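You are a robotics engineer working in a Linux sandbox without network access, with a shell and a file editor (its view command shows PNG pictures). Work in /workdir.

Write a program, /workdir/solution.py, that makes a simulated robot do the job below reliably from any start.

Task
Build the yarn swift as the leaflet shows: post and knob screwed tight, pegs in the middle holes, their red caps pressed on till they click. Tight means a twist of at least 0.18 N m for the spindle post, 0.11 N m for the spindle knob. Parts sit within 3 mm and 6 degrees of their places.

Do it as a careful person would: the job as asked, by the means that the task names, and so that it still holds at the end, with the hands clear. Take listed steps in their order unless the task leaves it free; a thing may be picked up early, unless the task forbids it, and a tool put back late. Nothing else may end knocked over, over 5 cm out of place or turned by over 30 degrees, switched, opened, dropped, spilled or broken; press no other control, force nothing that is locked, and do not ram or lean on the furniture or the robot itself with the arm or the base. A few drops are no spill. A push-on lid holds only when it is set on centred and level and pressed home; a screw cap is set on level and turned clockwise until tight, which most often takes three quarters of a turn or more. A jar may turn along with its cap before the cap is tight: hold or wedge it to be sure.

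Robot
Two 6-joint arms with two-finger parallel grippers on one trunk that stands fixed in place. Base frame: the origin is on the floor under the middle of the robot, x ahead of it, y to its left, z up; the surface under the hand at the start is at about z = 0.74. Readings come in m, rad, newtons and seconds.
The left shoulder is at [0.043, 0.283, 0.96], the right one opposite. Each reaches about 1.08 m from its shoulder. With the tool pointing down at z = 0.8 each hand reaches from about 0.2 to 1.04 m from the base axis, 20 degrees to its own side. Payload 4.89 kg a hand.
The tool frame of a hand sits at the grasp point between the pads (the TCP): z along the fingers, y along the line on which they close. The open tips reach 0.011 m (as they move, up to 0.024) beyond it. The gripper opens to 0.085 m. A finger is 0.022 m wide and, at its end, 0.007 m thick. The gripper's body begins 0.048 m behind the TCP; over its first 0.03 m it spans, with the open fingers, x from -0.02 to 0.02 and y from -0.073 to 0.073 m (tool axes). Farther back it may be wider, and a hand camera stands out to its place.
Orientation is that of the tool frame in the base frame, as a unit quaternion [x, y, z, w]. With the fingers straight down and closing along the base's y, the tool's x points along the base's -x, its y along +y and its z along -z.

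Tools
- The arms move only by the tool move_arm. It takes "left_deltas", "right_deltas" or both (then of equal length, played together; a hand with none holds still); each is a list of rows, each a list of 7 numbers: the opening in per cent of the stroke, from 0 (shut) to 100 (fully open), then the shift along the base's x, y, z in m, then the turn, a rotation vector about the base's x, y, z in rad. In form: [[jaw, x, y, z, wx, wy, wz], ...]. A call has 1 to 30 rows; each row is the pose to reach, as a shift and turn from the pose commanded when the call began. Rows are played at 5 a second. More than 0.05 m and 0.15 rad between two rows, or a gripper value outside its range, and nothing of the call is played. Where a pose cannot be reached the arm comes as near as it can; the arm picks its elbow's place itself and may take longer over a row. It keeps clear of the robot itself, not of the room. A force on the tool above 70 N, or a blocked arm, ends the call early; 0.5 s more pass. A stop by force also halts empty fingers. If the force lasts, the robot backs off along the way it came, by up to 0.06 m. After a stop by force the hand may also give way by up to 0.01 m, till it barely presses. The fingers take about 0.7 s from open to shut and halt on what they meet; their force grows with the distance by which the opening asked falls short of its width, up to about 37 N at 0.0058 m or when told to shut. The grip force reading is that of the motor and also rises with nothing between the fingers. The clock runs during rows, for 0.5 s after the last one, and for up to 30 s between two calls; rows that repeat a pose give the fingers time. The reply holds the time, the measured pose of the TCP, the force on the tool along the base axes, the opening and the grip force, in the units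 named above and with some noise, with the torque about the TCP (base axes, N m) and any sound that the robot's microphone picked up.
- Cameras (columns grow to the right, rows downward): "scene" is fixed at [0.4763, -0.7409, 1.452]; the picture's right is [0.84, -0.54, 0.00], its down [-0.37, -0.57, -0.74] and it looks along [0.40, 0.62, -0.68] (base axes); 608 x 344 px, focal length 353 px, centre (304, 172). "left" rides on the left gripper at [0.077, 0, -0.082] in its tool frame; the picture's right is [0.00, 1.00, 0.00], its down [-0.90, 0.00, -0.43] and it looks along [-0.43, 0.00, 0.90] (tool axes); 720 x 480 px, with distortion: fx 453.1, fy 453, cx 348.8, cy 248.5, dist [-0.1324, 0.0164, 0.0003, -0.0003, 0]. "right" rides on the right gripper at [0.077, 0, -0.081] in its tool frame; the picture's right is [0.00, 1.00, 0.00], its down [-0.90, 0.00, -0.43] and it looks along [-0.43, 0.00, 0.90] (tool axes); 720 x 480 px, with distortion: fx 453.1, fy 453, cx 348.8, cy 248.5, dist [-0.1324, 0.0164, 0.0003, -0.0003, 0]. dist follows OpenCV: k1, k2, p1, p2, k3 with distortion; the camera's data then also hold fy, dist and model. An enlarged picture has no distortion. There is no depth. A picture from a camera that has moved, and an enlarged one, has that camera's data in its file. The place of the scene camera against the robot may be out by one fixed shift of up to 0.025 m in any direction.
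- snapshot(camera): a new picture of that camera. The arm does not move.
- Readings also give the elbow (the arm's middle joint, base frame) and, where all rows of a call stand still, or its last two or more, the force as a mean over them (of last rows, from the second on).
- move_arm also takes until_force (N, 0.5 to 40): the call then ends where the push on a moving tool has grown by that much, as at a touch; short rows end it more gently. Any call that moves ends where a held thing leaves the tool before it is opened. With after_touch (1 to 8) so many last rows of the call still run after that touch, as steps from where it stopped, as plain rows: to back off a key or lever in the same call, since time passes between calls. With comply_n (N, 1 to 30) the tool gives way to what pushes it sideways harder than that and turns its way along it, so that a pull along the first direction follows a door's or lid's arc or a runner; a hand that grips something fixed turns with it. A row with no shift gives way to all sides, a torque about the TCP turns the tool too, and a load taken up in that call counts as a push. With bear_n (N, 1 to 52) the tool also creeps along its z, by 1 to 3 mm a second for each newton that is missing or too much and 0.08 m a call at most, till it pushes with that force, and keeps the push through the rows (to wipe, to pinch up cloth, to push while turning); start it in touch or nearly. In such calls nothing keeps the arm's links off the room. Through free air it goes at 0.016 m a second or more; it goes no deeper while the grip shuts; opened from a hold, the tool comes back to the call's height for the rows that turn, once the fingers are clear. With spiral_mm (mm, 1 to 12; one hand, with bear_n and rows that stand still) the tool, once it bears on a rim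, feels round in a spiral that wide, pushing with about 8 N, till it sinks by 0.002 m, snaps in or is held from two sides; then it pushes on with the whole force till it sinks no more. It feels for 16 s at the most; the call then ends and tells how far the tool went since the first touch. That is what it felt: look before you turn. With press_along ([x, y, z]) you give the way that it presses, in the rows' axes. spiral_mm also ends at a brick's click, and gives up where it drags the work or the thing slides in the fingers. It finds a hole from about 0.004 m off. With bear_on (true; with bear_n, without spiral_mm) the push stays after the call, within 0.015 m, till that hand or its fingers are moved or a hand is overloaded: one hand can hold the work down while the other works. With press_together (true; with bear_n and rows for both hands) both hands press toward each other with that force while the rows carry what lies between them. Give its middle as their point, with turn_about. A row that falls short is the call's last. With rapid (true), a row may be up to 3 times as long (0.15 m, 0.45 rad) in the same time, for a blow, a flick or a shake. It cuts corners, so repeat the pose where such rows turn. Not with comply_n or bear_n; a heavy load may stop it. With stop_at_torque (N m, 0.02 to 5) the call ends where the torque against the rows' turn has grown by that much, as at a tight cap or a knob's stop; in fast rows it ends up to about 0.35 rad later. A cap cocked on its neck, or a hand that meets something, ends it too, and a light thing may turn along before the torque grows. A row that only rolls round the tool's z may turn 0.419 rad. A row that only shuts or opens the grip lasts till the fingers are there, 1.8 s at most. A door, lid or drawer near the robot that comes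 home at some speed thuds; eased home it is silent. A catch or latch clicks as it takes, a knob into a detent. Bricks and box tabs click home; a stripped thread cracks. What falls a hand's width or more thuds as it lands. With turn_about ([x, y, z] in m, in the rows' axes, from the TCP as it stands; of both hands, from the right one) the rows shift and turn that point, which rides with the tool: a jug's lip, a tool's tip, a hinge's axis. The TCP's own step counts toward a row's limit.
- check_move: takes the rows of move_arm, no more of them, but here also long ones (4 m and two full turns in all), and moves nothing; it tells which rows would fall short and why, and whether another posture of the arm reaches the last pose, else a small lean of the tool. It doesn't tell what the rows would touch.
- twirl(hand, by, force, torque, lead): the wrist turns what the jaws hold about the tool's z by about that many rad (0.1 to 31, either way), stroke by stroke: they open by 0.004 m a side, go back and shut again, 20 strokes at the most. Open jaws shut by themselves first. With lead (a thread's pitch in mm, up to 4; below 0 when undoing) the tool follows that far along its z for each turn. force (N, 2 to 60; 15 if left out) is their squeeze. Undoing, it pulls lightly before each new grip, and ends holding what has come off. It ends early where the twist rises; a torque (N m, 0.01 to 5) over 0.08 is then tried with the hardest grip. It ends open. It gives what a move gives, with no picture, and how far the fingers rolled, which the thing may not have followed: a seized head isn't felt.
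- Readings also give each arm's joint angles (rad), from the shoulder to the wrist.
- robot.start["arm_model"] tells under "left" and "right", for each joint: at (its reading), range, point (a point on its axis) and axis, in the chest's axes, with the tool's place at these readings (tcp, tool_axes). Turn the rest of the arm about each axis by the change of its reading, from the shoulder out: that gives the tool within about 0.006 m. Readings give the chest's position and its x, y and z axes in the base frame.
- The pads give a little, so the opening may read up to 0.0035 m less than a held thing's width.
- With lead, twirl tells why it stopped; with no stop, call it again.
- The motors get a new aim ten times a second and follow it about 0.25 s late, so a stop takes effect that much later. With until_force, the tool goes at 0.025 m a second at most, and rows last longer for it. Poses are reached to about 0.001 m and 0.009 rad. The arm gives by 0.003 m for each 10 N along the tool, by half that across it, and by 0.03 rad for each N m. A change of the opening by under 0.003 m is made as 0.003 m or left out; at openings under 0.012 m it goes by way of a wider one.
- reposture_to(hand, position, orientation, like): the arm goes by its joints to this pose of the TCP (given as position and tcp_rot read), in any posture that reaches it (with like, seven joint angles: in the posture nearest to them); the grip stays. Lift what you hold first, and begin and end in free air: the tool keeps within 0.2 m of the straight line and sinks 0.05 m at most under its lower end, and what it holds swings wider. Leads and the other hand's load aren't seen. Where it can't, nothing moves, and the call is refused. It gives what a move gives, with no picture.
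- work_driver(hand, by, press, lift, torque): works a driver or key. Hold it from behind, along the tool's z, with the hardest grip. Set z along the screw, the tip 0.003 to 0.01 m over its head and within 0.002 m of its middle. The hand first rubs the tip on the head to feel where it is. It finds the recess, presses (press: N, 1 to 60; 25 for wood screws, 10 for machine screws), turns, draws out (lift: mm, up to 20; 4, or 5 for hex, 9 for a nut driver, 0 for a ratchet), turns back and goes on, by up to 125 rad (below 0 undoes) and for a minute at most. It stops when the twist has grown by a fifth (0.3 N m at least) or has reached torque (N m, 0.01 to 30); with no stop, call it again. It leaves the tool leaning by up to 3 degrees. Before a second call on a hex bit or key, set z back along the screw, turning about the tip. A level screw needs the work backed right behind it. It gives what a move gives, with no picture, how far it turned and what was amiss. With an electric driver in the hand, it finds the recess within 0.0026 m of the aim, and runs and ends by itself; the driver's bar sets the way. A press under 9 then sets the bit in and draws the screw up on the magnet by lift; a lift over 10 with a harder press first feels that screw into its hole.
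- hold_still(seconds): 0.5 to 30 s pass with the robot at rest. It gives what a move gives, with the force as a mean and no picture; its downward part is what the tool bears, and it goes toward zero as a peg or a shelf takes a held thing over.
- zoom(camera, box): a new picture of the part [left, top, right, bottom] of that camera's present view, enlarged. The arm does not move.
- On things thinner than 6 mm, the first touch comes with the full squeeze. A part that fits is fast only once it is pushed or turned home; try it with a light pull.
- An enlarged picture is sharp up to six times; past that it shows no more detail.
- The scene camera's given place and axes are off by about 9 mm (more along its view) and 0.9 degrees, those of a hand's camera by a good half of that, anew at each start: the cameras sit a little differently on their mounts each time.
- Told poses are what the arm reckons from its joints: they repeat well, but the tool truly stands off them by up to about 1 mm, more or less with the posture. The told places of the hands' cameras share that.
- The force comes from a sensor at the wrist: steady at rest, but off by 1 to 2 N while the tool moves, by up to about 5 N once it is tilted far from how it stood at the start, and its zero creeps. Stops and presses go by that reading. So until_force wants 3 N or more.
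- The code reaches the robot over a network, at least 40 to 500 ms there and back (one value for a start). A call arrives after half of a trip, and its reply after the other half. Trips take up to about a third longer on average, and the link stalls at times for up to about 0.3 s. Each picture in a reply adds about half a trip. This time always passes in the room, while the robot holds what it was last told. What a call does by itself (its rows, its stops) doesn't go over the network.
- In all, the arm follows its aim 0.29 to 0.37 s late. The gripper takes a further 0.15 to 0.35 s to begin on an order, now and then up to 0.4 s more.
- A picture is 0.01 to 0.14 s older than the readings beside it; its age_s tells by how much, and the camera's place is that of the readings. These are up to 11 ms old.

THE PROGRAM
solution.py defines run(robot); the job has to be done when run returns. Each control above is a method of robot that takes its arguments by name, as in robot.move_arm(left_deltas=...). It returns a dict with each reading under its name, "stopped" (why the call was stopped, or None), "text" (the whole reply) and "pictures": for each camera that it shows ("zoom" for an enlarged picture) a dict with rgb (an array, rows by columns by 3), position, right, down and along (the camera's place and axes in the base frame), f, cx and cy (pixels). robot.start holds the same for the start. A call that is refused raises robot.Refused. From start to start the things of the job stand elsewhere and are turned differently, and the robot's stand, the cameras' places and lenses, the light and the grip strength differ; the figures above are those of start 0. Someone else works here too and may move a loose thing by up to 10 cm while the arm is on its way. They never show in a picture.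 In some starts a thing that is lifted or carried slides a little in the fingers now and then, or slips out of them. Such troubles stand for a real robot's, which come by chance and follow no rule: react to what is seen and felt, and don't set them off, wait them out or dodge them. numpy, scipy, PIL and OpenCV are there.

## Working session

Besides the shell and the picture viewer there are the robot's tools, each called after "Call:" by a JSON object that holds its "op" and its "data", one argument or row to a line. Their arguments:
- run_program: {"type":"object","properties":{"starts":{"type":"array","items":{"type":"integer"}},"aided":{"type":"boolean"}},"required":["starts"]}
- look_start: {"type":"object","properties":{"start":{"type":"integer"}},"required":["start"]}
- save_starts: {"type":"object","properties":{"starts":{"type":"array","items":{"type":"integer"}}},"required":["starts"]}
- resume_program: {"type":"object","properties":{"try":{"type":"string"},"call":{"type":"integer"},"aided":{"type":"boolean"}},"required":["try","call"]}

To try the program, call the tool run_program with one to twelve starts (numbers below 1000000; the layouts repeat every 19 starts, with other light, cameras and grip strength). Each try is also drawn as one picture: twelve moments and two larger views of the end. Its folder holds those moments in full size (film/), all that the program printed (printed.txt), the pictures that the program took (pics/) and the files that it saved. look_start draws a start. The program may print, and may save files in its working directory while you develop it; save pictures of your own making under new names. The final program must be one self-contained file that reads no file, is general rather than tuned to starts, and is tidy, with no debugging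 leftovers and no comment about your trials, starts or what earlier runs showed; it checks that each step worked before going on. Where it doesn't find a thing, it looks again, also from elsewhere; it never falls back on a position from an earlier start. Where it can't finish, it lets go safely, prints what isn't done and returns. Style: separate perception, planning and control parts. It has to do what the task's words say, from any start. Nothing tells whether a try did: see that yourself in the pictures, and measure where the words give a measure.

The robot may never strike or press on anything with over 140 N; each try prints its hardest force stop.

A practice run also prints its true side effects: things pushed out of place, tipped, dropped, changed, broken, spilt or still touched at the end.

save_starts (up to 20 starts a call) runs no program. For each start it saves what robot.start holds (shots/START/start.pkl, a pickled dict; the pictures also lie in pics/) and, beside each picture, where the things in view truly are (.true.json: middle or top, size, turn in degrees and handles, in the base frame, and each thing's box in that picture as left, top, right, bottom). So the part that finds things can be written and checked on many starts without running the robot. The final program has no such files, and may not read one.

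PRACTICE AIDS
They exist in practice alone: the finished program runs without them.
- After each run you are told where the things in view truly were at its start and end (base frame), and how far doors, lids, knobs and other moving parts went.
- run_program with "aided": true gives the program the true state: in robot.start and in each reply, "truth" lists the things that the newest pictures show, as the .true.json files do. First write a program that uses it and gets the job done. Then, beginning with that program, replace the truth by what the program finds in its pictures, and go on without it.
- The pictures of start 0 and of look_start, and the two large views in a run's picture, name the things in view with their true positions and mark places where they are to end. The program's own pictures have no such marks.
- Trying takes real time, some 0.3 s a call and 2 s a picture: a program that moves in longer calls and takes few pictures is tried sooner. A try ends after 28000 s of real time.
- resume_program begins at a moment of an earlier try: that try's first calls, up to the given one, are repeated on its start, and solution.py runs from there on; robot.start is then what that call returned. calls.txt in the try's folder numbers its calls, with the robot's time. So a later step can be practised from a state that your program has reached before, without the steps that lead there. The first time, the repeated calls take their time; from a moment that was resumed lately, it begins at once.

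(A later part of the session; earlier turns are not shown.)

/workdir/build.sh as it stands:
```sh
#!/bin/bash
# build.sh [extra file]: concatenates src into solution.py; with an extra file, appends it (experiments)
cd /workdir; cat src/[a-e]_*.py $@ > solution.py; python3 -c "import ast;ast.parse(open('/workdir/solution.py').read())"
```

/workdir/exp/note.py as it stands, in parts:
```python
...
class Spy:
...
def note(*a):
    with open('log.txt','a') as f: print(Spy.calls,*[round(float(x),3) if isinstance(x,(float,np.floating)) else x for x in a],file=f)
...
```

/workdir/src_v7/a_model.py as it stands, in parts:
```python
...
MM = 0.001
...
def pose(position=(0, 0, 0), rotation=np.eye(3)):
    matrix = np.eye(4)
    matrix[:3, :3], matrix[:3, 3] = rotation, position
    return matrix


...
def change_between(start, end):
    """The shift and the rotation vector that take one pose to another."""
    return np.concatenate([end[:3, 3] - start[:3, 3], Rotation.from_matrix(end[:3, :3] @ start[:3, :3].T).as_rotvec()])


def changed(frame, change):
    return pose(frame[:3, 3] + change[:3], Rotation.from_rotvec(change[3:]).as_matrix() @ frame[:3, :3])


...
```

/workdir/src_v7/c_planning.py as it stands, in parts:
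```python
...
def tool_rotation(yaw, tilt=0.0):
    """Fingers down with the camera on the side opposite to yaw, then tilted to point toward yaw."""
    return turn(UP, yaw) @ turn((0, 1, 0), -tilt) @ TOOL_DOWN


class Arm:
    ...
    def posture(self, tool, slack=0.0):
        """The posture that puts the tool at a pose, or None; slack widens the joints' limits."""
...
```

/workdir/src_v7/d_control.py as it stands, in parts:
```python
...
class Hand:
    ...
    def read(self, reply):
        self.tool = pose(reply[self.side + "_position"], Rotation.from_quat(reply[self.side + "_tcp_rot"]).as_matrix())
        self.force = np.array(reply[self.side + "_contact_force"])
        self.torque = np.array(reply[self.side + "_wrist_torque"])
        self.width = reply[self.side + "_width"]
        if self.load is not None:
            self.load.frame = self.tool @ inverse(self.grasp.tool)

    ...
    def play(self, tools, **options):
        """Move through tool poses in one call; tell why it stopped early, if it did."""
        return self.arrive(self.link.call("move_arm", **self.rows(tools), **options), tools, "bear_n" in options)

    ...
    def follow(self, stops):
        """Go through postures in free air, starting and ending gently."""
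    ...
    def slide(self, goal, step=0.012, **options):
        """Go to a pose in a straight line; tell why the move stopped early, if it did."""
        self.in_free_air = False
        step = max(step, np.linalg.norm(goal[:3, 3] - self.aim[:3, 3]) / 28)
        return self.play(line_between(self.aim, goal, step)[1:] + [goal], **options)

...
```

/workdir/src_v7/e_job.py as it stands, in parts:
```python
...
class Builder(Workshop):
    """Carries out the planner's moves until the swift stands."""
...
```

```bash
cd /workdir; cut -d' ' -f2- runs/052_start1/log.txt | head -60
```

```text
step
 cr [ 0.   0.   0.   0.  -0.3 -0.3 -0.6 -0.6 -0.3 -0.3  0.   0. ]
  r [ 0.29  0.43  0.24  0.29  0.15  0.06  0.24 -0.03 -0.07 -0.07 -0.07  0.41]
 ct [ 0.   0.   0.   0.  -0.3 -0.3 -0.6 -0.6 -0.3 -0.3  0.   0. ]
  t [-0.2  -0.38 -0.29 -0.2  -0.25 -0.21 -0.29 -0.17 -0.26 -0.26 -0.26  0.29]
  z [ 0.3 -0.1 -0.4  0.8  0.5  0.2  0.3  0.7  0.2  0.5  0.6  0.2]
loop
 cr [ 0.    0.   -0.22 -0.45 -0.54 -0.52 -0.5  -0.4  -0.35 -0.39 -0.31 -0.3 ]
  r [ 0.34  0.27  0.46  0.19 -0.06 -0.03 -0.2  -0.1   0.07 -0.15 -0.03  0.19]
 ct [ 0.    0.   -0.3  -0.39 -0.36 -0.33 -0.28 -0.31 -0.32 -0.32 -0.31 -0.26]
  t [ 0.25  0.37  0.18 -0.06 -0.06 -0.1   0.05  0.02  0.01 -0.03 -0.1  -0.06]
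  z [ 0.  -0.4  0.6  0.1  0.2  0.2  0.5  0.2 -0.1 -0.1 -0.3 -0.1]
step
 cr [0.  0.  0.  0.  0.3 0.3 0.6 0.6 0.3 0.3 0.  0. ]
  r [ 0.7   0.25  0.37  0.35  0.29  0.19  0.35  0.29  0.07  0.09  0.09 -0.03]
 ct [0.  0.  0.  0.  0.3 0.3 0.6 0.6 0.3 0.3 0.  0. ]
  t [-0.13  0.05  0.13  0.03  0.25  0.26  0.03  0.25  0.18  0.28  0.28  0.2 ]
  z [ 0.2 -0.2 -0.1  0.3  0.2  0.   0.2 -0.3 -0.3  0.   0.2 -0.2]
loop
 cr [ 0.    0.   -0.18 -0.23 -0.3  -0.17 -0.31 -0.43 -0.47 -0.52 -0.57 -0.61]
  r [ 0.6   0.22  0.1   0.15 -0.26  0.29  0.24  0.07  0.09  0.12  0.07 -0.1 ]
 ct [ 0.    0.    0.22  0.4   0.48 -0.11 -0.12 -0.03 -0.01 -0.04 -0.12 -0.1 ]
  t [ 0.04 -0.28 -0.35 -0.16  1.17  0.02 -0.18 -0.04  0.06  0.16 -0.04  0.11]
  z [-0.1 -0.  -0.  -0.1 -0.4 -0.  -0.3 -0.1  0.2  0.1  0.5 -0.1]
step
 cr [ 0.   0.   0.   0.  -0.3 -0.3 -0.6 -0.6 -0.3 -0.3  0.   0. ]
  r [ 0.03 -0.01 -0.   -0.   -0.01  0.09 -0.1   0.19  0.09 -0.    0.09 -0.  ]
 ct [ 0.   0.   0.   0.  -0.3 -0.3 -0.6 -0.6 -0.3 -0.3  0.   0. ]
  t [0.19 0.14 0.24 0.24 0.14 0.13 0.25 0.13 0.13 0.24 0.13 0.24]
  z [ 0.1  0.   0.1  0.3  0.1 -0.1 -0.3  0.3 -0.2 -0.2  0.3  0.3]
loop
 cr [ 0.    0.   -0.44 -0.72 -0.51 -0.66 -0.42 -0.61 -0.69 -0.77 -1.   -0.67]
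  r [ 0.61  0.55  0.57 -0.43  0.31 -0.5   0.39  0.15  0.15  0.47 -0.66  0.19]
 ct [ 0.    0.    0.05  0.29  0.22  0.33  0.16  0.08  0.07  0.06  0.04 -0.25]
  t [-0.22 -0.06 -0.47  0.12 -0.22  0.34  0.17  0.01  0.01  0.06  0.57  0.21]
  z [0.4 0.1 0.3 0.2 0.4 0.5 0.4 0.3 0.1 0.3 0.4 0.4]
step
 cr [0.  0.  0.  0.  0.3 0.3 0.6 0.6 0.3 0.3 0.  0. ]
  r [0.57 0.76 0.77 0.77 0.67 1.75 1.65 1.54 1.54 1.54 1.26 1.25]
 ct [0.  0.  0.  0.  0.3 0.3 0.6 0.6 0.3 0.3 0.  0. ]
  t [0.62 0.5  0.6  0.7  0.61 0.32 0.33 0.24 0.24 0.24 0.46 0.36]
  z [-0.2  0.6  0.1  0.  -0.1  0.1  0.1  0.5 -0.1 -0.4  0.3  0.1]
loop
 cr [ 0.    0.   -0.34 -0.03  0.   -0.02 -0.15  0.14  0.09  0.32  0.25  0.05]
  r [ 0.75  0.42 -0.62 -0.06  0.03  0.27 -0.58  0.11 -0.47  0.15  0.4   0.81]
 ct [ 0.    0.   -0.09  0.08 -0.18 -0.42 -0.02  0.09 -0.24  0.01 -0.37  0.  ]
  t [ 0.28  0.11 -0.33  0.52  0.48 -0.8  -0.24  0.67 -0.5   0.76 -0.74  0.28]
  z [ 0.4 -0.2 -0.4  0.1 -0.1  0.1  0.   0.2 -0.1 -0.2  0.   0. ]
step
 cr [ 0.   0.   0.   0.  -0.3 -0.3 -0.6 -0.6 -0.3 -0.3  0.   0. ]
  r [ 0.43  0.25  0.21  0.33  0.34  0.33  0.23  0.12  0.02 -0.18  0.24  0.44]
 ct [ 0.   0.   0.   0.  -0.3 -0.3 -0.6 -0.6 -0.3 -0.3  0.   0. ]
  t [ 0.05  0.28 -0.12  0.07  0.16  0.07  0.08 -0.01 -0.    0.02  0.18  0.15]
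  z [-0.2 -0.4  0.4  0.3  0.2 -0.1  0.2  0.2  0.1 -0.1 -0.3 -0.2]
loop
 cr [ 0.    0.   -0.51 -0.48 -0.49 -0.61 -0.68 -0.74 -0.71 -0.78 -0.8  -0.75]
  r [ 0.71  0.64 -0.05  0.02  0.24  0.14  0.11 -0.05  0.14  0.03 -0.1  -0.12]
 ct [ 0.    0.   -0.5  -0.49 -0.42 -0.38 -0.34 -0.26 -0.25 -0.22 -0.36 -0.46]
  t [ 0.5   0.63 -0.02 -0.14 -0.09 -0.07 -0.16 -0.02 -0.07  0.27  0.2   0.11]
  z [ 0.3  0.2  0.6  0.2  0.   0.2 -0.2 -0.4  0.  -0.4 -0.3  0.1]
```

```bash
cd /workdir; cat > /tmp/t.py <<'E'
import glob,numpy as np
np.set_printoptions(suppress=True,precision=2,linewidth=200)
T=[]
for f in sorted(glob.glob('/workdir/runs/052_*/log.txt')):
    L=open(f).read().split('\n')
    for i in range(0,len(L)-5,6):
        a=np.array([np.fromstring(l[l.index('[')+1:l.index(']')],sep=' ') for l in L[i+1:i+6]]); T.append((L[i].split()[1],a))
for k,a in T:
    if k=='step': print(int(np.sign(a[0,4])),'r',a[1]-a[1,1:4].mean(),'t',a[3]-a[3,1:4].mean())
for k,a in T:
    if k=='loop': print('r',a[1],'t',a[3])
E
python3 /tmp/t.py
```

```text
-1 r [-0.03  0.11 -0.08 -0.03 -0.17 -0.26 -0.08 -0.35 -0.39 -0.39 -0.39  0.09] t [ 0.09 -0.09  0.    0.09  0.04  0.08  0.    0.12  0.03  0.03  0.03  0.58]
1 r [ 0.38 -0.07  0.05  0.03 -0.03 -0.13  0.03 -0.03 -0.25 -0.23 -0.23 -0.35] t [-0.2  -0.02  0.06 -0.04  0.18  0.19 -0.04  0.18  0.11  0.21  0.21  0.13]
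-1 r [ 0.03 -0.01  0.    0.   -0.01  0.09 -0.1   0.19  0.09  0.    0.09  0.  ] t [-0.02 -0.07  0.03  0.03 -0.07 -0.08  0.04 -0.08 -0.08  0.03 -0.08  0.03]
1 r [-0.2  -0.01  0.    0.   -0.1   0.98  0.88  0.77  0.77  0.77  0.49  0.48] t [ 0.02 -0.1   0.    0.1   0.01 -0.28 -0.27 -0.36 -0.36 -0.36 -0.14 -0.24]
-1 r [ 0.17 -0.01 -0.05  0.07  0.08  0.07 -0.03 -0.14 -0.24 -0.44 -0.02  0.18] t [-0.03  0.2  -0.2  -0.01  0.08 -0.01  0.   -0.09 -0.08 -0.06  0.1   0.07]
1 r [ 0.05  0.21 -0.1  -0.1  -0.11  0.33  0.03  0.22  0.22  0.11  0.12  0.21] t [ 0.19  0.05 -0.03 -0.03 -0.13  0.45  0.46  0.25  0.25  0.16  0.26  0.15]
-1 r [-0.06  0.08  0.04 -0.11 -0.7  -0.51 -0.54 -0.56 -0.76 -0.7  -0.1   0.07] t [ 0.16 -0.09  0.13 -0.04 -0.71 -0.76 -0.85 -0.95 -0.9  -0.71  0.37  0.23]
-1 r [ 0.24 -0.21  0.2   0.02 -1.02 -0.98 -0.8  -1.05 -1.13 -1.11 -0.29 -0.5 ] t [ 0.06  0.01 -0.04  0.03 -0.42 -0.33 -0.4  -0.52 -0.17 -0.39 -0.49 -0.2 ]
1 r [-0.01  0.15  0.03 -0.19 -0.1   0.03  1.03  0.69 -0.02 -0.2   0.54  0.25] t [ 0.21  0.06 -0.01 -0.04 -0.07 -0.01  0.51  0.41  0.23  0.27 -0.7  -0.61]
-1 r [ 0.44  0.24 -0.08 -0.16  0.14 -0.15 -0.6  -1.12 -1.   -0.58  0.28  0.17] t [ 0.    0.01 -0.05  0.04  0.02  0.14 -0.43 -0.57 -0.4  -0.13  0.61  0.42]
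1 r [ 0.02 -0.03  0.09 -0.05  0.68  0.77  0.77  0.99  0.92  0.92 -0.17 -0.22] t [-0.48  0.15 -0.19  0.05  0.48  0.46  0.46  0.51  0.63  0.63 -0.02  0.2 ]
-1 r [ 0.03 -0.1   0.1   0.   -0.96 -0.87 -0.93 -0.84 -1.14 -1.03 -0.04 -0.1 ] t [ 0.1   0.03 -0.03  0.   -0.45 -0.48 -0.35 -0.38 -0.71 -0.33  0.22  0.03]
1 r [-0.19  0.19  0.06 -0.24  0.82  0.75  0.69  0.72  0.66  0.69 -0.38 -0.19] t [ 0.22  0.09  0.03 -0.12  0.42  0.54  0.67  0.45  0.57  0.67  0.28  0.22]
-1 r [-0.31 -0.03  0.08 -0.04 -0.03 -0.04 -0.35  0.05 -0.03  0.27 -0.03 -0.05] t [ 0.14  0.    0.09 -0.1   0.   -0.1  -0.16 -0.21  0.   -0.03  0.   -0.2 ]
-1 r [-0.13  0.13 -0.13  0.01 -0.21 -0.03 -0.13 -0.33 -0.21 -0.03 -0.14 -0.19] t [ 0.26  0.11 -0.14  0.03 -0.95 -1.09 -1.07 -1.02 -0.95 -1.09  0.27  0.07]
1 r [ 0.02  0.05 -0.08  0.02 -0.24  0.06  0.94  0.84  1.03  0.13  0.31  0.01] t [-0.04  0.08 -0.03 -0.04  0.2   0.28  0.21  0.31  0.1   0.16 -0.64 -0.62]
-1 r [ 0.2   0.01  0.11 -0.11  0.13  0.04 -0.18 -0.21  0.1   0.29 -0.02 -0.18] t [ 0.1   0.03  0.   -0.03 -0.86 -0.83 -0.54 -0.63 -0.64 -0.38 -0.7  -0.54]
1 r [ 0.23 -0.03 -0.07  0.09  0.27  0.4   1.    0.74  1.09  1.11  0.91  0.74] t [-0.09 -0.13  0.18 -0.05 -0.19 -0.02  0.88  0.63  0.86  0.96 -0.02  0.12]
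-1 r [ 0.1  -0.23  0.08  0.15  0.17  0.05 -1.13 -0.75  0.29  0.2  -0.05  0.07] t [ 0.03  0.04  0.09 -0.12 -0.02 -0.1   0.07 -0.09  0.16  0.18 -0.09 -0.01]
1 r [-0.07  0.01  0.03 -0.04  0.83  0.6   0.87  0.86  0.77  0.86  0.73  0.62] t [ 0.18  0.06  0.16 -0.23  0.12 -0.04  0.93  0.83  0.94  0.83  0.14  0.06]
-1 r [-0.15  0.17 -0.03 -0.14  0.06  0.01 -1.03 -1.2  -0.92 -0.91 -0.01 -0.02] t [ 0.96  0.02  0.04 -0.05 -0.07  0.44  0.14  0.45  0.23  0.33  0.24  0.14]
r [ 0.34  0.27  0.46  0.19 -0.06 -0.03 -0.2  -0.1   0.07 -0.15 -0.03  0.19] t [ 0.25  0.37  0.18 -0.06 -0.06 -0.1   0.05  0.02  0.01 -0.03 -0.1  -0.06]
r [ 0.6   0.22  0.1   0.15 -0.26  0.29  0.24  0.07  0.09  0.12  0.07 -0.1 ] t [ 0.04 -0.28 -0.35 -0.16  1.17  0.02 -0.18 -0.04  0.06  0.16 -0.04  0.11]
r [ 0.61  0.55  0.57 -0.43  0.31 -0.5   0.39  0.15  0.15  0.47 -0.66  0.19] t [-0.22 -0.06 -0.47  0.12 -0.22  0.34  0.17  0.01  0.01  0.06  0.57  0.21]
r [ 0.75  0.42 -0.62 -0.06  0.03  0.27 -0.58  0.11 -0.47  0.15  0.4   0.81] t [ 0.28  0.11 -0.33  0.52  0.48 -0.8  -0.24  0.67 -0.5   0.76 -0.74  0.28]
r [ 0.71  0.64 -0.05  0.02  0.24  0.14  0.11 -0.05  0.14  0.03 -0.1  -0.12] t [ 0.5   0.63 -0.02 -0.14 -0.09 -0.07 -0.16 -0.02 -0.07  0.27  0.2   0.11]
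r [ 0.08  0.54  0.32  0.1   0.24 -0.93  0.18  0.18 -0.04  0.08  0.51 -0.04] t [-0.22 -0.02 -0.07 -0.13  0.05  0.31 -0.25 -0.25 -0.3  -0.22  0.81 -0.3 ]
r [ 0.52  0.24  0.    0.29  0.21  0.28 -0.07 -0.07  0.21 -0.08  0.21  0.34] t [ 0.42  0.5  -0.58  0.5  -0.5   0.4  -0.37 -0.37  0.61 -0.47  0.61 -0.26]
r [ 0.7   0.75 -0.19 -0.39  0.94 -0.45 -0.43  0.66  0.31  0.09  0.18  0.05] t [ 0.69  0.56 -0.47 -0.17 -0.05  0.5   0.27  0.06 -0.02 -0.04 -0.08 -0.13]
r [ 0.38  0.15 -0.19 -0.3   0.01  0.01 -0.07 -0.21  0.15 -0.06 -0.21  0.  ] t [-0.36 -0.69  0.42  0.23  0.25  0.25  0.08  0.32 -0.69  0.37  0.32 -0.45]
r [ 0.03  0.36 -0.75 -0.03  0.04  0.16  0.18 -0.03 -0.75  0.06 -0.01  0.59] t [ 0.5   0.12 -0.24  0.21  0.09  0.17  0.26  0.21 -0.24  0.19  0.31 -0.65]
r [ 0.04  0.25 -0.15 -0.17 -0.15 -0.27  0.67 -0.55  0.37  0.28 -0.57 -0.45] t [ 0.69  0.75 -0.3  -0.39 -0.3  -0.37  0.26 -0.22  0.31  0.33 -0.32 -0.24]
r [-0.14 -0.18 -0.15  0.32 -0.48 -0.25  0.24  0.56  0.38 -0.64  0.05 -0.02] t [ 0.65  0.6   0.55 -0.15 -0.61 -0.45 -0.03  0.01  0.14 -0.37  0.    0.36]
r [-0.12 -0.02 -0.32 -0.01 -0.01 -0.22 -0.11 -0.31  0.35  0.24 -0.3   0.01] t [-0.13 -0.14 -0.12 -0.04 -0.04 -0.13 -0.03 -0.02  0.84 -0.76  0.18  0.26]
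r [ 0.14 -0.75  0.7   0.74  0.   -0.17 -0.41 -0.48  0.35 -0.12  0.23 -0.19] t [-0.91  0.1   0.11 -0.25 -0.67  0.21  0.21  0.34 -0.56  0.4  -0.48  0.26]
r [ 0.42  0.48  0.51 -0.51  0.26  0.42  0.01  0.14 -0.12  0.1   0.16 -0.15] t [-0.06 -0.19 -0.09  0.3  -0.21 -0.06 -0.01  0.05 -0.07 -0.04 -0.17  0.7 ]
r [-0.03  0.02 -0.01  0.31  0.09  0.09 -0.15 -0.06  0.04  0.14  0.06 -0.13] t [ 0.76  0.54  0.44 -0.36 -0.41 -0.41  0.69 -0.16  0.64 -0.21 -0.09 -0.45]
r [ 0.16  0.12  0.32  0.23 -0.11  0.07  0.01  0.2   0.13 -0.1  -0.01  0.03] t [ 0.2   0.1   0.35  0.38 -0.24 -0.62 -0.49  0.61  0.42 -0.78  0.04  0.14]
r [0.28 0.19 0.08 0.09 0.18 0.17 0.06 0.18 0.07 0.27 0.27 0.18] t [ 0.02  0.13  0.04  0.14  0.03 -0.07 -0.16  0.03 -0.06 -0.08 -0.08  0.03]
r [ 0.22  0.3   0.28  0.22  0.    0.08  0.22 -0.01  0.1   0.12  0.   -0.11] t [ 0.13  0.02 -0.08  0.13  0.07 -0.05  0.13 -0.03  0.05  0.15  0.07 -0.01]
r [ 0.43  0.5   0.43 -0.42  0.53  0.12 -0.19  0.23 -0.04  0.03  0.01 -0.08] t [ 0.09 -0.12  0.09 -0.2   0.08  0.03 -0.03  0.12  0.36 -0.66 -0.05  0.06]
r [ 0.72  0.52 -0.52  0.27  0.66  0.27 -0.99  0.21  0.21  0.4  -0.74  0.4 ] t [-0.62 -0.45 -0.09 -0.26  0.88 -0.26  0.07 -0.13 -0.13  0.12 -0.12 -0.2 ]
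```

```bash
cd /workdir; cat > exp/x53.py <<'E'
# experiment: the staircase of commanded poses
def run(robot):
    w=Builder(Spy(robot)); h=w.hands['right']
    g=pose((.72,-.12,.93),tool_rotation(.7)); h.follow([h.posture,h.arm.posture(g)]); h.slide(g)
    for ax in range(6):
        out=[]
        for i in list(range(0,20))+list(range(18,-1,-2)):
            c=np.zeros(6); c[ax]=i*(.2*MM if ax<3 else .0015)
            h.play([changed(g,c)]*2); out.append(change_between(g,h.tool)*1000)
        out=np.array(out); note('axis',ax); note(np.array2string(out.T,precision=1,max_line_width=300))
E
./build.sh exp/note.py exp/x53.py
```

```text
(no output)
```

Call:
{"op": "run_program", "data": {
  "starts": [1,2],
  "aided": true
}}

```text
start 1: the program ran to its end; ended at 223 s after 182 calls; force stops 0; side effects: none; picture: runs/053_start1/film.png
truly, at the start (base frame, m): 
truly, at the end (base frame, m):

start 2: the program ran to its end; ended at 226 s after 182 calls; force stops 0; side effects: none; picture: runs/053_start2/film.png
truly, at the start (base frame, m): 
truly, at the end (base frame, m):
```

```bash
cd /workdir; sed 's/^[0-9]* //' runs/053_start1/log.txt; sed 's/^[0-9]* //' runs/053_start2/log.txt | awk 'NR%7==2+int((NR-1)/7) || (NR==42)'
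```

```text
axis 0
[[-0.2 -0.2  0.9  0.9  0.9  0.9  0.9  2.1  2.1  2.1  2.1  2.1  3.1  3.   3.   3.   3.   4.3  4.2  4.2  4.2  4.2  3.   3.   1.8  1.9  1.9  1.1  1.1  0.2]
[ 0.1  0.1 -0.1 -0.1 -0.1 -0.1 -0.1  0.9  0.9  0.9  0.9  0.9  0.4  0.5  0.5  0.5  0.5  0.3  0.4  0.3  0.3  0.4  0.4  0.4  0.7  0.7  0.7  0.6  0.6  0.2]
[-0.2 -0.2  0.5  0.6  0.6  0.6  0.6  0.6  0.6  0.6  0.6  0.6  0.6  0.7  0.7  0.7  0.7  0.5  0.6  0.6  0.6  0.6  0.8  0.7  0.9  0.8  0.8  0.9  0.8  0.2]
[-3.1 -3.1 -3.1 -3.1 -3.1 -3.1 -3.1 -3.1 -3.1 -3.1 -3.1 -3.1 -3.1 -3.1 -3.1 -3.1 -3.1 -3.1 -3.1 -3.1 -3.1 -3.1 -3.1 -3.1 -1.2 -3.1 -3.1 -3.1 -3.1 -1.4]
[-3.3 -3.3 -3.3 -3.3 -3.3 -3.3 -3.3 -3.3 -3.3 -3.3 -3.3 -3.3 -3.3 -3.3 -3.3 -3.3 -3.3 -3.3 -3.3 -3.3 -3.3 -3.3 -3.3 -3.3 -2.6 -3.3 -3.3 -3.3 -3.3  3.8]
[ 0.4  0.4  0.4  0.4  0.4  0.4  0.4  0.4  0.4  0.4  0.4  0.4  0.4  0.4  0.4  0.4  0.4  0.4  0.4  0.4  0.4  0.4  0.4  0.4  0.4  0.4  0.4  0.4  0.4  2.3]]
axis 1
[[ 0.3  0.3  0.6  0.6  0.6  0.6  0.6  0.9  0.9  0.9  0.9  0.9  1.   1.   1.   1.   1.   0.2  0.2  0.2  0.2  0.2 -0.3 -0.3  0.7  0.7  0.7  0.4  0.4  0.2]
[ 0.   0.   1.3  1.2  1.2  1.2  1.2  2.   2.   2.   2.   2.   3.   3.   3.   3.   3.   4.2  4.2  4.2  4.2  4.2  3.1  3.1  2.   2.   2.   1.1  1.2  0. ]
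[ 0.1  0.1  0.1  0.1  0.1  0.1  0.1  0.1  0.2  0.1  0.1  0.1  0.3  0.4  0.4  0.4  0.3  0.1  0.   0.1  0.1  0.1  0.2  0.1  0.2  0.3  0.3  0.4  0.3  0.1]
[ 0.5  0.5  0.5  0.5  0.5  0.5  0.5  0.5  0.5  0.5  0.5  0.5  0.5  0.5  0.5  0.5  0.5  0.5  0.5  0.5  0.5  0.5  0.5  0.5  0.5  0.5  0.5  0.5  0.5  0.5]
[ 4.4  4.4  4.4  4.4  4.4  4.4  4.4  4.4  4.4  4.4  4.4  4.4  4.4  4.4  4.4  4.4  4.4  4.4  4.4  4.4  4.4  4.4  4.4  4.4  4.4  4.4  4.4  4.4  4.4  4.4]
[ 2.3  2.3  2.3  2.3  2.3  2.3  2.3  2.3  2.3  2.3  2.3  2.3  2.3  2.3  2.3  2.3  2.3  2.3  2.3  2.3  2.3  2.3  2.3  2.3  2.3  2.3  2.3  2.3  2.3  2.3]]
axis 2
[[ 0.2  0.2  0.2  0.2  0.2  0.2  0.2  0.2  0.4  0.4  0.4  0.4  0.4  0.2  0.2  0.2  0.2  0.2  0.3  0.3  0.3  0.3  0.3  0.3  0.3  0.3  0.4  0.5  0.5  0.2]
[ 0.1  0.1  0.1 -0.2 -0.1 -0.2 -0.1 -0.2  0.3  0.3  0.3  0.3  0.3  0.   0.   0.   0.   0.   0.2  0.2  0.2 -0.1 -0.1 -0.1  0.   0.   0.1  0.1  0.1 -0.1]
[ 0.   0.1  0.1  1.1  1.   1.   1.   1.   2.3  2.2  2.2  2.2  2.2  3.2  3.1  3.1  3.1  3.1  4.1  4.   4.   3.4  3.5  3.5  2.1  2.1  1.2  1.3  1.3  0.3]
[ 0.5  0.5  0.5  0.5  0.5  0.5  0.5  0.5  0.5  0.5  0.5  0.5  0.5  0.5  0.5  0.5  0.5  0.5  0.5  0.5  0.5  0.5  0.5  0.5  0.5  0.5  0.5  0.5  0.5  0.5]
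[ 4.4  4.4  4.4  4.4  4.4  4.4  4.4  4.4  4.4  4.4  4.4  4.4  4.4  4.4  4.4  4.4  4.4  4.4  4.4  4.4  4.4  4.4  4.4  4.4  4.4  4.4  4.4  4.4  4.4  4.4]
[ 2.3  2.3  2.3  2.3  2.3  2.3  2.3  2.3  2.3  2.3  2.3  2.3  2.3  2.3  2.3  2.3  2.3  2.3  2.3  2.3  2.3  2.3  2.3  2.3  2.3  2.3  2.3  2.3  2.3  2.3]]
axis 3
[[ 0.2  0.2  0.2  0.1  0.1  0.1  0.1  0.1  0.3  0.2  0.2  0.2  0.2  0.2  0.2  0.2  0.2  0.2  0.2  0.2  0.2  0.2  0.2  0.2  0.2  0.2  0.2  0.2  0.2  0.2]
[-0.1 -0.1 -0.1 -0.2 -0.2 -0.2 -0.2 -0.2  0.1  0.1  0.1  0.2  0.2  0.1  0.1  0.   0.   0.   0.   0.   0.   0.   0.1  0.   0.1  0.1  0.1  0.2  0.2  0.2]
[ 0.4  0.4  0.4  0.4  0.4  0.4  0.4  0.4  0.4  0.3  0.4  0.4  0.4  0.3  0.4  0.4  0.4  0.4  0.4  0.4  0.4  0.4  0.4  0.4  0.4  0.4  0.4  0.4  0.4  0.5]
[ 0.5  0.5  0.5  9.4  9.4  9.4  9.4  9.4 16.4 16.4 16.4 16.4 16.4 16.4 26.  26.  26.  26.  26.  26.  26.  26.  26.  26.  17.1 17.1 17.1  9.4  9.4  9.4]
[ 4.4  4.4  4.4  3.4  3.4  3.4  3.4  3.4  1.7  1.7  1.7  1.7  1.7  1.7 -1.2 -1.2 -1.2 -1.2 -1.2 -1.2 -1.2 -1.2 -1.2 -1.2 -0.1 -0.1 -0.1  3.4  3.4  3.4]
[ 2.3  2.3  2.3  2.3  2.3  2.3  2.3  2.3  2.3  2.3  2.3  2.3  2.3  2.3  2.3  2.3  2.3  2.3  2.3  2.3  2.3  2.3  2.3  2.3  2.3  2.3  2.3  2.3  2.3  2.3]]
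axis 4
[[ 0.2  0.2  0.2  0.2  0.2  0.4  0.3  0.3  0.3  0.3  0.3  0.4  0.4  0.4  0.4  0.4  0.4  0.5  0.5  0.5  0.5  0.5  0.4  0.4  0.4  0.3  0.3  0.3  0.1  0.2]
[ 0.2  0.2  0.2  0.2  0.2  0.3  0.3  0.3  0.3  0.3  0.3  0.2  0.3  0.3  0.3  0.3  0.3  0.2  0.2  0.2  0.2  0.2  0.3  0.2  0.3  0.3  0.3  0.3  0.3  0.3]
[ 0.4  0.4  0.4  0.4  0.4  0.5  0.5  0.5  0.5  0.5  0.5  0.4  0.5  0.5  0.5  0.5  0.5  0.4  0.5  0.5  0.5  0.5  0.6  0.5  0.5  0.7  0.5  0.5  0.6  0.5]
[ 9.4  9.4  9.4  9.4  9.4  1.5  1.5  1.5  1.5  1.5  1.5  4.4  4.4  4.4  4.4  4.4  4.4  5.4  6.1  6.1  6.1  6.1  4.4  4.4  4.4  1.5  1.5  1.5  0.5  0.5]
[ 3.4  3.4  3.4  3.4  3.4 13.3 13.3 13.3 13.3 13.3 13.3 22.9 22.9 22.9 22.9 22.9 22.9 31.8 29.9 29.9 29.9 29.9 22.9 22.9 22.9 13.3 13.3 13.3  4.4  4.4]
[ 2.3  2.3  2.3  2.3  2.3  2.3  2.3  2.3  2.3  2.3  2.3  2.3  2.3  2.3  2.3  2.3  2.3  2.3  2.3  2.3  2.3  2.3  2.3  2.3  2.3  2.3  2.3  2.3  2.3  2.3]]
axis 5
[[ 0.2  0.2  0.2  0.2  0.2  0.2  0.2  0.2  0.2  0.2  0.2  0.2  0.2  0.2  0.2  0.2  0.2  0.2  0.2  0.2  0.2  0.2  0.2  0.2  0.2  0.2  0.2  0.2  0.2  0.2]
[ 0.3  0.3  0.3  0.3  0.3  0.3  0.3  0.3  0.3  0.3  0.3  0.3  0.3  0.3  0.3  0.3  0.3  0.2  0.2  0.2  0.3  0.3  0.2  0.2  0.2  0.2  0.2  0.2  0.2  0.2]
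[ 0.5  0.5  0.5  0.5  0.5  0.5  0.5  0.5  0.5  0.6  0.5  0.5  0.5  0.5  0.6  0.6  0.6  0.5  0.6  0.6  0.6  0.6  0.6  0.6  0.6  0.6  0.6  0.6  0.6  0.6]
[ 0.5  0.5  0.5  0.5  0.5  0.5  0.5  0.5  0.5  0.5  0.5  0.5  0.5  0.5  0.5  0.5  0.5  0.5  0.5  0.5  0.5  0.5  0.5  0.5  0.5  0.5  0.5  0.5  0.5  0.5]
[ 4.4  4.4  4.4  4.4  4.4  4.4  4.4  4.4  4.4  4.4  4.4  4.4  4.4  4.4  4.4  4.4  4.4  4.4  4.4  4.4  4.4  4.4  4.4  4.4  4.4  4.4  4.4  4.4  4.4  4.4]
[ 2.3  2.3  2.3  2.3  2.3  2.3 10.5 10.5 10.5 10.5 10.5 10.5 19.4 19.4 19.4 19.4 19.4 27.6 27.6 27.6 27.6 27.6 19.4 19.4 19.4 10.5 10.5 10.5  2.3  2.3]]
[[-0.1 -0.1 -0.1 -0.1  1.   1.   1.   1.   1.   1.8  1.8  2.3  2.3  2.3  2.3  2.3  3.7  3.7  3.7  3.7  3.7  3.7  2.3  2.3  2.3  1.6  0.8  0.8  0.8 -0.1]
[-0.2 -0.2  0.6  0.6  1.2  1.2  1.1  1.2  2.   1.9  1.9  1.9  2.4  2.4  2.4  3.3  3.3  3.3  3.3  3.3  3.3  3.3  3.3  2.6  2.7  2.1  1.1  1.1  1.1  0.2]
[ 0.3  0.3  0.3  0.3  0.3  0.3  1.4  1.3  1.3  1.4  1.4  2.4  2.4  2.4  2.4  2.4  3.4  3.3  3.4  3.3  3.3  3.3  2.2  2.3  2.3  1.3  1.4  0.2  0.3  0.3]
[ 0.7  0.7  0.7  0.7  8.7  8.7  8.7  8.7 13.3 13.3 13.3 13.3 20.2 20.2 20.2 20.2 20.2 26.7 26.7 33.5 33.5 26.7 26.7 20.2 20.2 14.  14.   6.8  6.8  0.7]
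[-1.9 -1.9 -1.9 -1.9 11.4 11.4 11.4 11.4 11.4 11.4 11.4 22.2 22.2 22.2 22.2 22.2 22.2 22.2 22.2 30.9 30.9 30.9 22.9 22.9 22.9 11.4 11.4 11.4 11.4 -1.9]
[-2.1 -2.1 -2.1  6.8  6.8  6.8  6.8  6.8  6.8 15.  15.  15.  15.  15.  23.9 23.9 23.9 23.9 23.9 23.9 23.9 23.9 23.9 23.9 15.  15.  15.   6.8  6.8  6.8]]
```

```bash
cd /workdir
timeout 550 python3 dev/tilt.py 2>&1 | cut -c1-170 | tail -50
```

```text
04816 2 u 0.34 z  1.2 roll   9 r -0.2 t  0.1 (1.00) | z  6.4 roll 103 r -1.0 t -2.3 (1.00) | z -0.2 roll  -4 r  0.0 t  0.4 (1.00) 
04816 3 u 0.63 z  1.3 roll  -0 r  0.1 t -0.1 (1.00) | z  1.2 roll  -2 r  0.1 t  0.3 (1.00) | z  1.2 roll   1 r -0.1 t  0.2 (1.00) 
04816 4 l 0.79 z  1.2 roll  -4 r  0.0 t  0.2 (1.00) | z  1.4 roll  -5 r  0.0 t  0.1 (1.00) | z  1.5 roll  -4 r  0.4 t  0.2 (1.00) 
0482 1 l 0.02 z  0.8 roll   4 r -0.1 t -0.1 (1.00) | z  0.5 roll   5 r -0.3 t -0.2 (1.00) | z  0.7 roll   3 r -0.3 t -0.1 (1.00) 
0482 2 u 0.57 z -0.7 roll   2 r -0.1 t  0.3 (1.00) | z -0.6 roll   2 r  0.2 t -0.0 (1.00) | z -0.7 roll   1 r  0.6 t -0.0 (1.00) 
0482 3 u 0.42 z  0.6 roll  -3 r  0.1 t -0.1 (1.00) | z  1.2 roll  -6 r  0.0 t  0.0 (1.00) | z  1.4 roll  -6 r -0.1 t  0.3 (1.00) TROUBLE
0484 1 l 1.06 z  0.8 roll   1 r -0.0 t  0.0 (1.00) | z  1.0 roll   4 r -0.4 t -0.4 (1.00) | z  1.2 roll   3 r -0.4 t -0.2 (1.00) 
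0484 2 u 0.88 z  3.4 roll  22 r -0.7 t -0.2 (1.00) | z  1.0 roll  -1 r -0.1 t  0.3 (1.00) | z  1.5 roll  -2 r -0.2 t  0.3 (1.00) 
0484 3 l 0.43 z  0.8 roll  -2 r -0.0 t  0.1 (1.00) | z  0.8 roll  -3 r  0.2 t  0.3 (1.00) | z  0.8 roll  -1 r  0.3 t  0.1 (1.00) 
0484 4 u 0.44 z -0.1 roll  -2 r  0.2 t -0.3 (1.00) | z -0.4 roll  -2 r  0.0 t -0.3 (1.00) | z -0.1 roll   0 r -0.2 t -0.3 (1.00) 
0487 1 u 0.44 z  0.5 roll  -1 r  0.2 t  0.1 (1.00) | z  0.4 roll  -1 r  0.3 t -0.1 (1.00) | z  0.4 roll  -2 r  0.5 t -0.1 (1.00) 
0487 2 l 0.23 z  0.7 roll   1 r  1.3 t -0.0 (1.00) | z  0.5 roll   4 r  1.1 t -0.1 (1.00) | z  0.5 roll   1 r  1.2 t  0.1 (1.00) 
0487 3 u 0.09 z  1.5 roll  -2 r  0.4 t -0.0 (1.00) | z  1.7 roll  -3 r  0.2 t  0.2 (1.00) | z  1.7 roll  -4 r  0.1 t  0.2 (1.00) 
0487 4 l 1.02 z  1.1 roll  -1 r -0.2 t  0.2 (1.00) | z -2.2 roll -24 r -0.0 t -1.3 (0.40) | z  0.0 roll   0 r  0.0 t -0.0 (0.00) TROUBLE
0487 5 u 0.53 z -0.1 roll   0 r -0.2 t -0.2 (0.90) | z -0.9 roll  -0 r -0.3 t -0.5 (0.78) | z -0.9 roll  -1 r  0.1 t -0.4 (1.00) TROUBLE
0491 1 l 0.75 z  1.3 roll   3 r -0.0 t -0.1 (1.00) | z  1.4 roll   6 r -0.3 t -0.6 (1.00) | z  1.6 roll   5 r -0.2 t -0.3 (1.00) 
0491 2 u 0.89 z  1.2 roll  -1 r -0.1 t  0.0 (1.00) | z  1.1 roll  -0 r  0.1 t -0.2 (1.00) | z  1.1 roll  -2 r  0.2 t -0.0 (1.00) 
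0491 3 u 0.72 z  0.6 roll  -2 r  0.4 t -0.3 (1.00) | z  0.7 roll  -4 r  0.5 t -0.2 (1.00) | z  1.2 roll  -3 r  0.1 t -0.2 (1.00) 
0491 4 l 1.16 z  1.7 roll  -2 r  0.2 t  0.3 (0.98) | z  1.4 roll  -4 r  0.3 t  0.8 (1.00) | z  1.7 roll  -1 r  0.4 t  0.5 (1.00) 
04915 1 l -0.01 z  1.0 roll   2 r -0.0 t -0.3 (1.00) | z  0.7 roll   4 r -0.5 t -0.5 (1.00) | z  0.9 roll  -0 r -0.3 t -0.4 (1.00) 
04915 2 u 0.66 z  1.4 roll  -1 r -0.1 t -0.0 (1.00) | z  1.5 roll  -1 r  0.2 t -0.1 (1.00) | z  1.2 roll  -3 r  0.1 t  0.0 (1.00) 
04915 3 u 0.53 z -0.5 roll  -0 r  0.3 t -0.3 (1.00) | z  0.1 roll  -3 r -0.2 t -0.0 (1.00) | z  0.1 roll  -2 r  0.2 t -0.1 (1.00) 
04915 4 l 0.41 z  3.6 roll -34 r -0.8 t  0.8 (1.00) | z  7.3 roll-100 r -1.2 t  2.6 (1.00) | z  1.2 roll  -2 r -0.2 t  0.1 (1.00) 
0492 1 l 0.71 z  0.5 roll   3 r -0.1 t -0.1 (1.00) | z  0.5 roll   4 r -0.3 t -0.2 (1.00) | z  0.8 roll   3 r -0.4 t -0.1 (1.00) 
0492 2 u 0.84 z  1.5 roll   0 r -0.2 t -0.0 (1.00) | z  1.4 roll  -0 r -0.2 t  0.0 (1.00) | z  1.3 roll  -1 r -0.1 t  0.2 (1.00) 
0492 3 u 0.68 z -0.5 roll  -2 r  0.3 t -0.3 (1.00) | z  0.1 roll  -3 r  0.2 t  0.0 (1.00) | z  0.2 roll  -4 r  0.1 t -0.1 (1.00) 
0492 4 l 0.6 z  0.1 roll  -7 r -0.0 t  0.2 (1.00) | z  0.2 roll  -6 r  0.2 t  0.1 (0.99) | z  0.0 roll  -7 r  0.1 t  0.2 (1.00) 
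0493 1 u 0.75 z  0.2 roll  -2 r -0.0 t  0.1 (1.00) | z  0.2 roll  -3 r  0.3 t -0.0 (1.00) | z  0.1 roll  -5 r  0.2 t  0.2 (1.00) 
0493 2 l 1.1 z  0.9 roll   2 r -0.2 t -0.1 (1.00) | z  0.2 roll   2 r -0.1 t  0.0 (1.00) | z  0.5 roll   1 r -0.4 t -0.1 (1.00) 
0493 3 l 0.7 z  3.3 roll -36 r -0.5 t  0.8 (1.00) | z  0.6 roll  -3 r -0.1 t -0.1 (1.00) | z  0.8 roll  -1 r -0.1 t -0.3 (1.00) 
0493 4 u 1.26 z -0.0 roll  -2 r  0.0 t -0.2 (1.00) | z  0.5 roll   1 r -0.2 t -0.6 (1.00) | z  0.2 roll  -3 r -0.6 t -1.2 (1.00) thud TROUBLE
0494 1 u 0.85 z  1.5 roll  -2 r -0.2 t  0.0 (1.00) | z  1.5 roll  -4 r -0.2 t -0.3 (1.00) | z  1.6 roll  -4 r -0.2 t -0.2 (1.00) 
0494 2 l 0.76 z  1.3 roll   1 r  0.5 t -0.0 (1.00) | z  1.2 roll   3 r  0.4 t  0.1 (1.00) | z  1.4 roll   2 r  0.5 t -0.2 (1.00) 
0494 3 l 0.47 z  3.7 roll -28 r -0.5 t  0.7 (1.00) | z  1.6 roll  -1 r -0.2 t  0.7 (1.00) | z  0.0 roll   0 r -0.0 t -0.0 (0.00) thud TROUBLE
0494 4 u 0.75 z  0.9 roll  -2 r  0.0 t  0.1 (1.00) | z  0.9 roll  -3 r  0.3 t -0.2 (1.00) | z  1.2 roll  -3 r  0.4 t -0.0 (1.00) 
0495 1 l 0.34 z  1.1 roll  -0 r -0.1 t -0.1 (1.00) | z  1.1 roll   3 r -0.7 t -0.0 (1.00) | z  1.7 roll   3 r -0.5 t -0.4 (1.00) 
0495 2 u 0.56 z  2.1 roll  16 r -0.3 t -0.1 (1.00) | z  0.3 roll  -2 r -0.0 t  0.2 (1.00) | z  0.4 roll  -3 r -0.0 t  0.2 (1.00) 
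0495 3 l 0.42 z  1.5 roll   0 r  0.0 t  0.3 (1.00) | z  1.8 roll  -2 r -0.2 t -0.0 (1.00) | z  1.7 roll   0 r  0.2 t  0.2 (1.00) 
0495 4 u 1.08 z  1.4 roll  -1 r  0.5 t -0.1 (1.00) | z  1.6 roll  -2 r  0.5 t -0.2 (1.00) | z  1.4 roll  -3 r  0.5 t -0.3 (1.00) 
0496 1 l 0.71 z  0.6 roll   5 r -0.2 t -0.0 (1.00) | z  0.6 roll  10 r  0.1 t -0.4 (1.00) | z  0.9 roll   9 r -0.2 t -0.6 (1.00) 
0496 2 u 0.62 z  2.7 roll  12 r -0.6 t -0.1 (1.00) | z  1.1 roll  -2 r -0.2 t  0.1 (1.00) | z  1.0 roll  -3 r -0.1 t  0.3 (1.00) 
0496 3 l 0.75 z  1.2 roll  -3 r  0.0 t  0.2 (1.00) | z  1.1 roll  -5 r -0.2 t  0.3 (1.00) | z  1.3 roll  -4 r  0.2 t  0.4 (1.00) 
0496 4 u 0.78 z -0.3 roll  -2 r  0.2 t -0.3 (1.00) | z -1.7 roll -63 r  0.0 t -0.3 (0.90) | z  1.2 roll   5 r -0.1 t -0.8 (0.00) thud LEVEL TROUBLE
0497 1 l 0.95 z  0.6 roll   1 r -0.1 t -0.0 (1.00) | z  0.5 roll   4 r  0.0 t -0.3 (1.00) | z  1.3 roll   4 r -0.1 t -0.4 (1.00) 
0497 2 u 0.92 z  1.5 roll  -1 r -0.3 t  0.1 (1.00) | z  1.4 roll   1 r -0.2 t -0.0 (1.00) | z  1.1 roll  -2 r -0.2 t  0.3 (1.00) 
0497 3 u 0.47 z -0.3 roll  -2 r  0.2 t -0.3 (1.00) | z -0.1 roll   1 r -0.1 t -0.3 (1.00) | z -0.1 roll   1 r -0.0 t -0.3 (1.00) 
0499 1 u 1.01 z -0.2 roll  -1 r  0.0 t  0.2 (1.00) | z -0.4 roll  -3 r  0.2 t  0.7 (1.00) | z -0.2 roll  -3 r  0.3 t  0.5 (1.00) 
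0499 2 l 4.73 z  0.2 roll  -1 r -0.3 t -0.1 (1.00) | z  0.1 roll -10 r -0.0 t  1.6 (0.23) | z  0.0 roll   0 r  0.0 t -0.0 (0.00) TROUBLE
0499 3 u 0.82 z -0.9 roll  -0 r  0.2 t -0.4 (1.00) | z -1.5 roll  -3 r -0.0 t -0.6 (1.00) | z -1.7 roll  -4 r  0.1 t -0.6 (1.00) LEVEL
0499 4 l 0.74 z  0.2 roll   0 r  0.1 t  0.1 (1.00) | z -0.1 roll  -2 r -0.0 t -0.2 (1.00) | z -0.2 roll  -1 r  0.0 t  0.0 (1.00) 
```

```bash
cd /workdir; cat > /tmp/q.py <<'E'
import numpy as np, itertools
r=np.random.default_rng(0)
def trial(strategy,tol,wt=.3):
    ph=r.uniform(0,1,2); pr=r.uniform(0,1,2); a=r.uniform(0,np.pi); al=np.array([np.cos(a),np.sin(a)]); ac=np.array([-al[1],al[0]]); b=r.normal(0,.2,2); L=62*.0087
    def act(shift,tilt):   # tilt in quanta, about the load's origin
        tcp=shift+b+tilt*L; return np.round(tcp+ph)-ph-(np.round(tilt+pr)-pr)*L
    tried=[]; s=np.zeros(2)
    for n,(dr,dt,tr,tt) in enumerate(strategy):
        t=tr*al+tt*ac; d=act(dr*al+dt*ac+s,t); m=d+r.normal(0,.13,2)
        tried.append((np.hypot(m@al,wt*m@ac),d@al,d@ac,abs((np.round(t+pr)-pr)@al)))
        if tried[-1][0]<tol: break
    return min(tried)[1:]+(n+1,)
S={'none':[(0,0,0,0)],
 'tang':[(0,t,0,0) for t in (0,.5,-.5,1,-1)],
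 'shift':[(a,t,0,0) for a in (0,.4,-.4) for t in (0,.6,-.6)],
 'tilt':[(0,0,a,t) for a in (0,.7,-.7) for t in (0,1,-1)],
 'tilt_t':[(0,s,0,t) for s in (0,.5,-.5) for t in (0,1,-1)],
 'mix':[(0,t,a,0) for a in (0,.7,-.7) for t in (0,.6,-.6)],
 'mix2':[(0,t,a,0) for t in (0,.6,-.6) for a in (0,.7,-.7)],
 'mix3':[(a*.3,t,a*.7,0) for t in (0,.6,-.6) for a in (0,1,-1)],
 'mix4':[(-a*.3,t,a*.7,0) for t in (0,.6,-.6) for a in (0,1,-1)],
 'spiral':[(.2*np.sqrt(i)*np.cos(2.4*i),.2*np.sqrt(i)*np.sin(2.4*i),0,0) for i in range(12)],
 'spiralt':[(0,0,.35*np.sqrt(i)*np.cos(2.4*i),.35*np.sqrt(i)*np.sin(2.4*i)) for i in range(12)],
}
for k,s in S.items():
  for tol in (.15,.22):
    a=np.array([trial(s,tol) for _ in range(3000)]); print('%-8s tol %.2f  sd r %.2f p99 %.2f  sd t %.2f p99 %.2f tilt %.2f tries %.1f'%(k,tol,a[:,0].std(),np.percentile(abs(a[:,0]),99),a[:,1].std(),np.percentile(abs(a[:,1]),99),a[:,2].mean(),a[:,3].mean()))
E
python3 /tmp/q.py
```

```text
none     tol 0.15  sd r 0.38 p99 0.93  sd t 0.38 p99 0.94 tilt 0.24 tries 1.0
none     tol 0.22  sd r 0.39 p99 0.92  sd t 0.37 p99 0.90 tilt 0.24 tries 1.0
tang     tol 0.15  sd r 0.25 p99 0.66  sd t 0.53 p99 1.27 tilt 0.24 tries 4.0
tang     tol 0.22  sd r 0.25 p99 0.69  sd t 0.53 p99 1.24 tilt 0.25 tries 3.2
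shift    tol 0.15  sd r 0.24 p99 0.51  sd t 0.45 p99 1.08 tilt 0.25 tries 6.5
shift    tol 0.22  sd r 0.24 p99 0.53  sd t 0.44 p99 1.04 tilt 0.24 tries 4.5
tilt     tol 0.15  sd r 0.15 p99 0.37  sd t 0.27 p99 0.65 tilt 0.49 tries 4.7
tilt     tol 0.22  sd r 0.16 p99 0.41  sd t 0.31 p99 0.72 tilt 0.40 tries 3.1
tilt_t   tol 0.15  sd r 0.22 p99 0.65  sd t 0.34 p99 0.86 tilt 0.24 tries 5.4
tilt_t   tol 0.22  sd r 0.22 p99 0.60  sd t 0.36 p99 0.91 tilt 0.24 tries 3.7
mix      tol 0.15  sd r 0.17 p99 0.40  sd t 0.35 p99 0.79 tilt 0.52 tries 5.7
mix      tol 0.22  sd r 0.17 p99 0.43  sd t 0.37 p99 0.85 tilt 0.48 tries 3.9
mix2     tol 0.15  sd r 0.17 p99 0.41  sd t 0.34 p99 0.83 tilt 0.54 tries 5.3
mix2     tol 0.22  sd r 0.17 p99 0.44  sd t 0.35 p99 0.82 tilt 0.52 tries 3.3
mix3     tol 0.15  sd r 0.17 p99 0.43  sd t 0.35 p99 0.87 tilt 0.54 tries 5.5
mix3     tol 0.22  sd r 0.18 p99 0.43  sd t 0.37 p99 0.90 tilt 0.53 tries 3.6
mix4     tol 0.15  sd r 0.17 p99 0.42  sd t 0.36 p99 0.87 tilt 0.48 tries 5.5
mix4     tol 0.22  sd r 0.18 p99 0.44  sd t 0.38 p99 0.89 tilt 0.47 tries 3.6
spiral   tol 0.15  sd r 0.25 p99 0.54  sd t 0.40 p99 0.95 tilt 0.25 tries 7.5
spiral   tol 0.22  sd r 0.24 p99 0.54  sd t 0.41 p99 0.96 tilt 0.24 tries 5.2
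spiralt  tol 0.15  sd r 0.15 p99 0.37  sd t 0.26 p99 0.62 tilt 0.48 tries 5.3
spiralt  tol 0.22  sd r 0.17 p99 0.41  sd t 0.32 p99 0.72 tilt 0.41 tries 3.2
```

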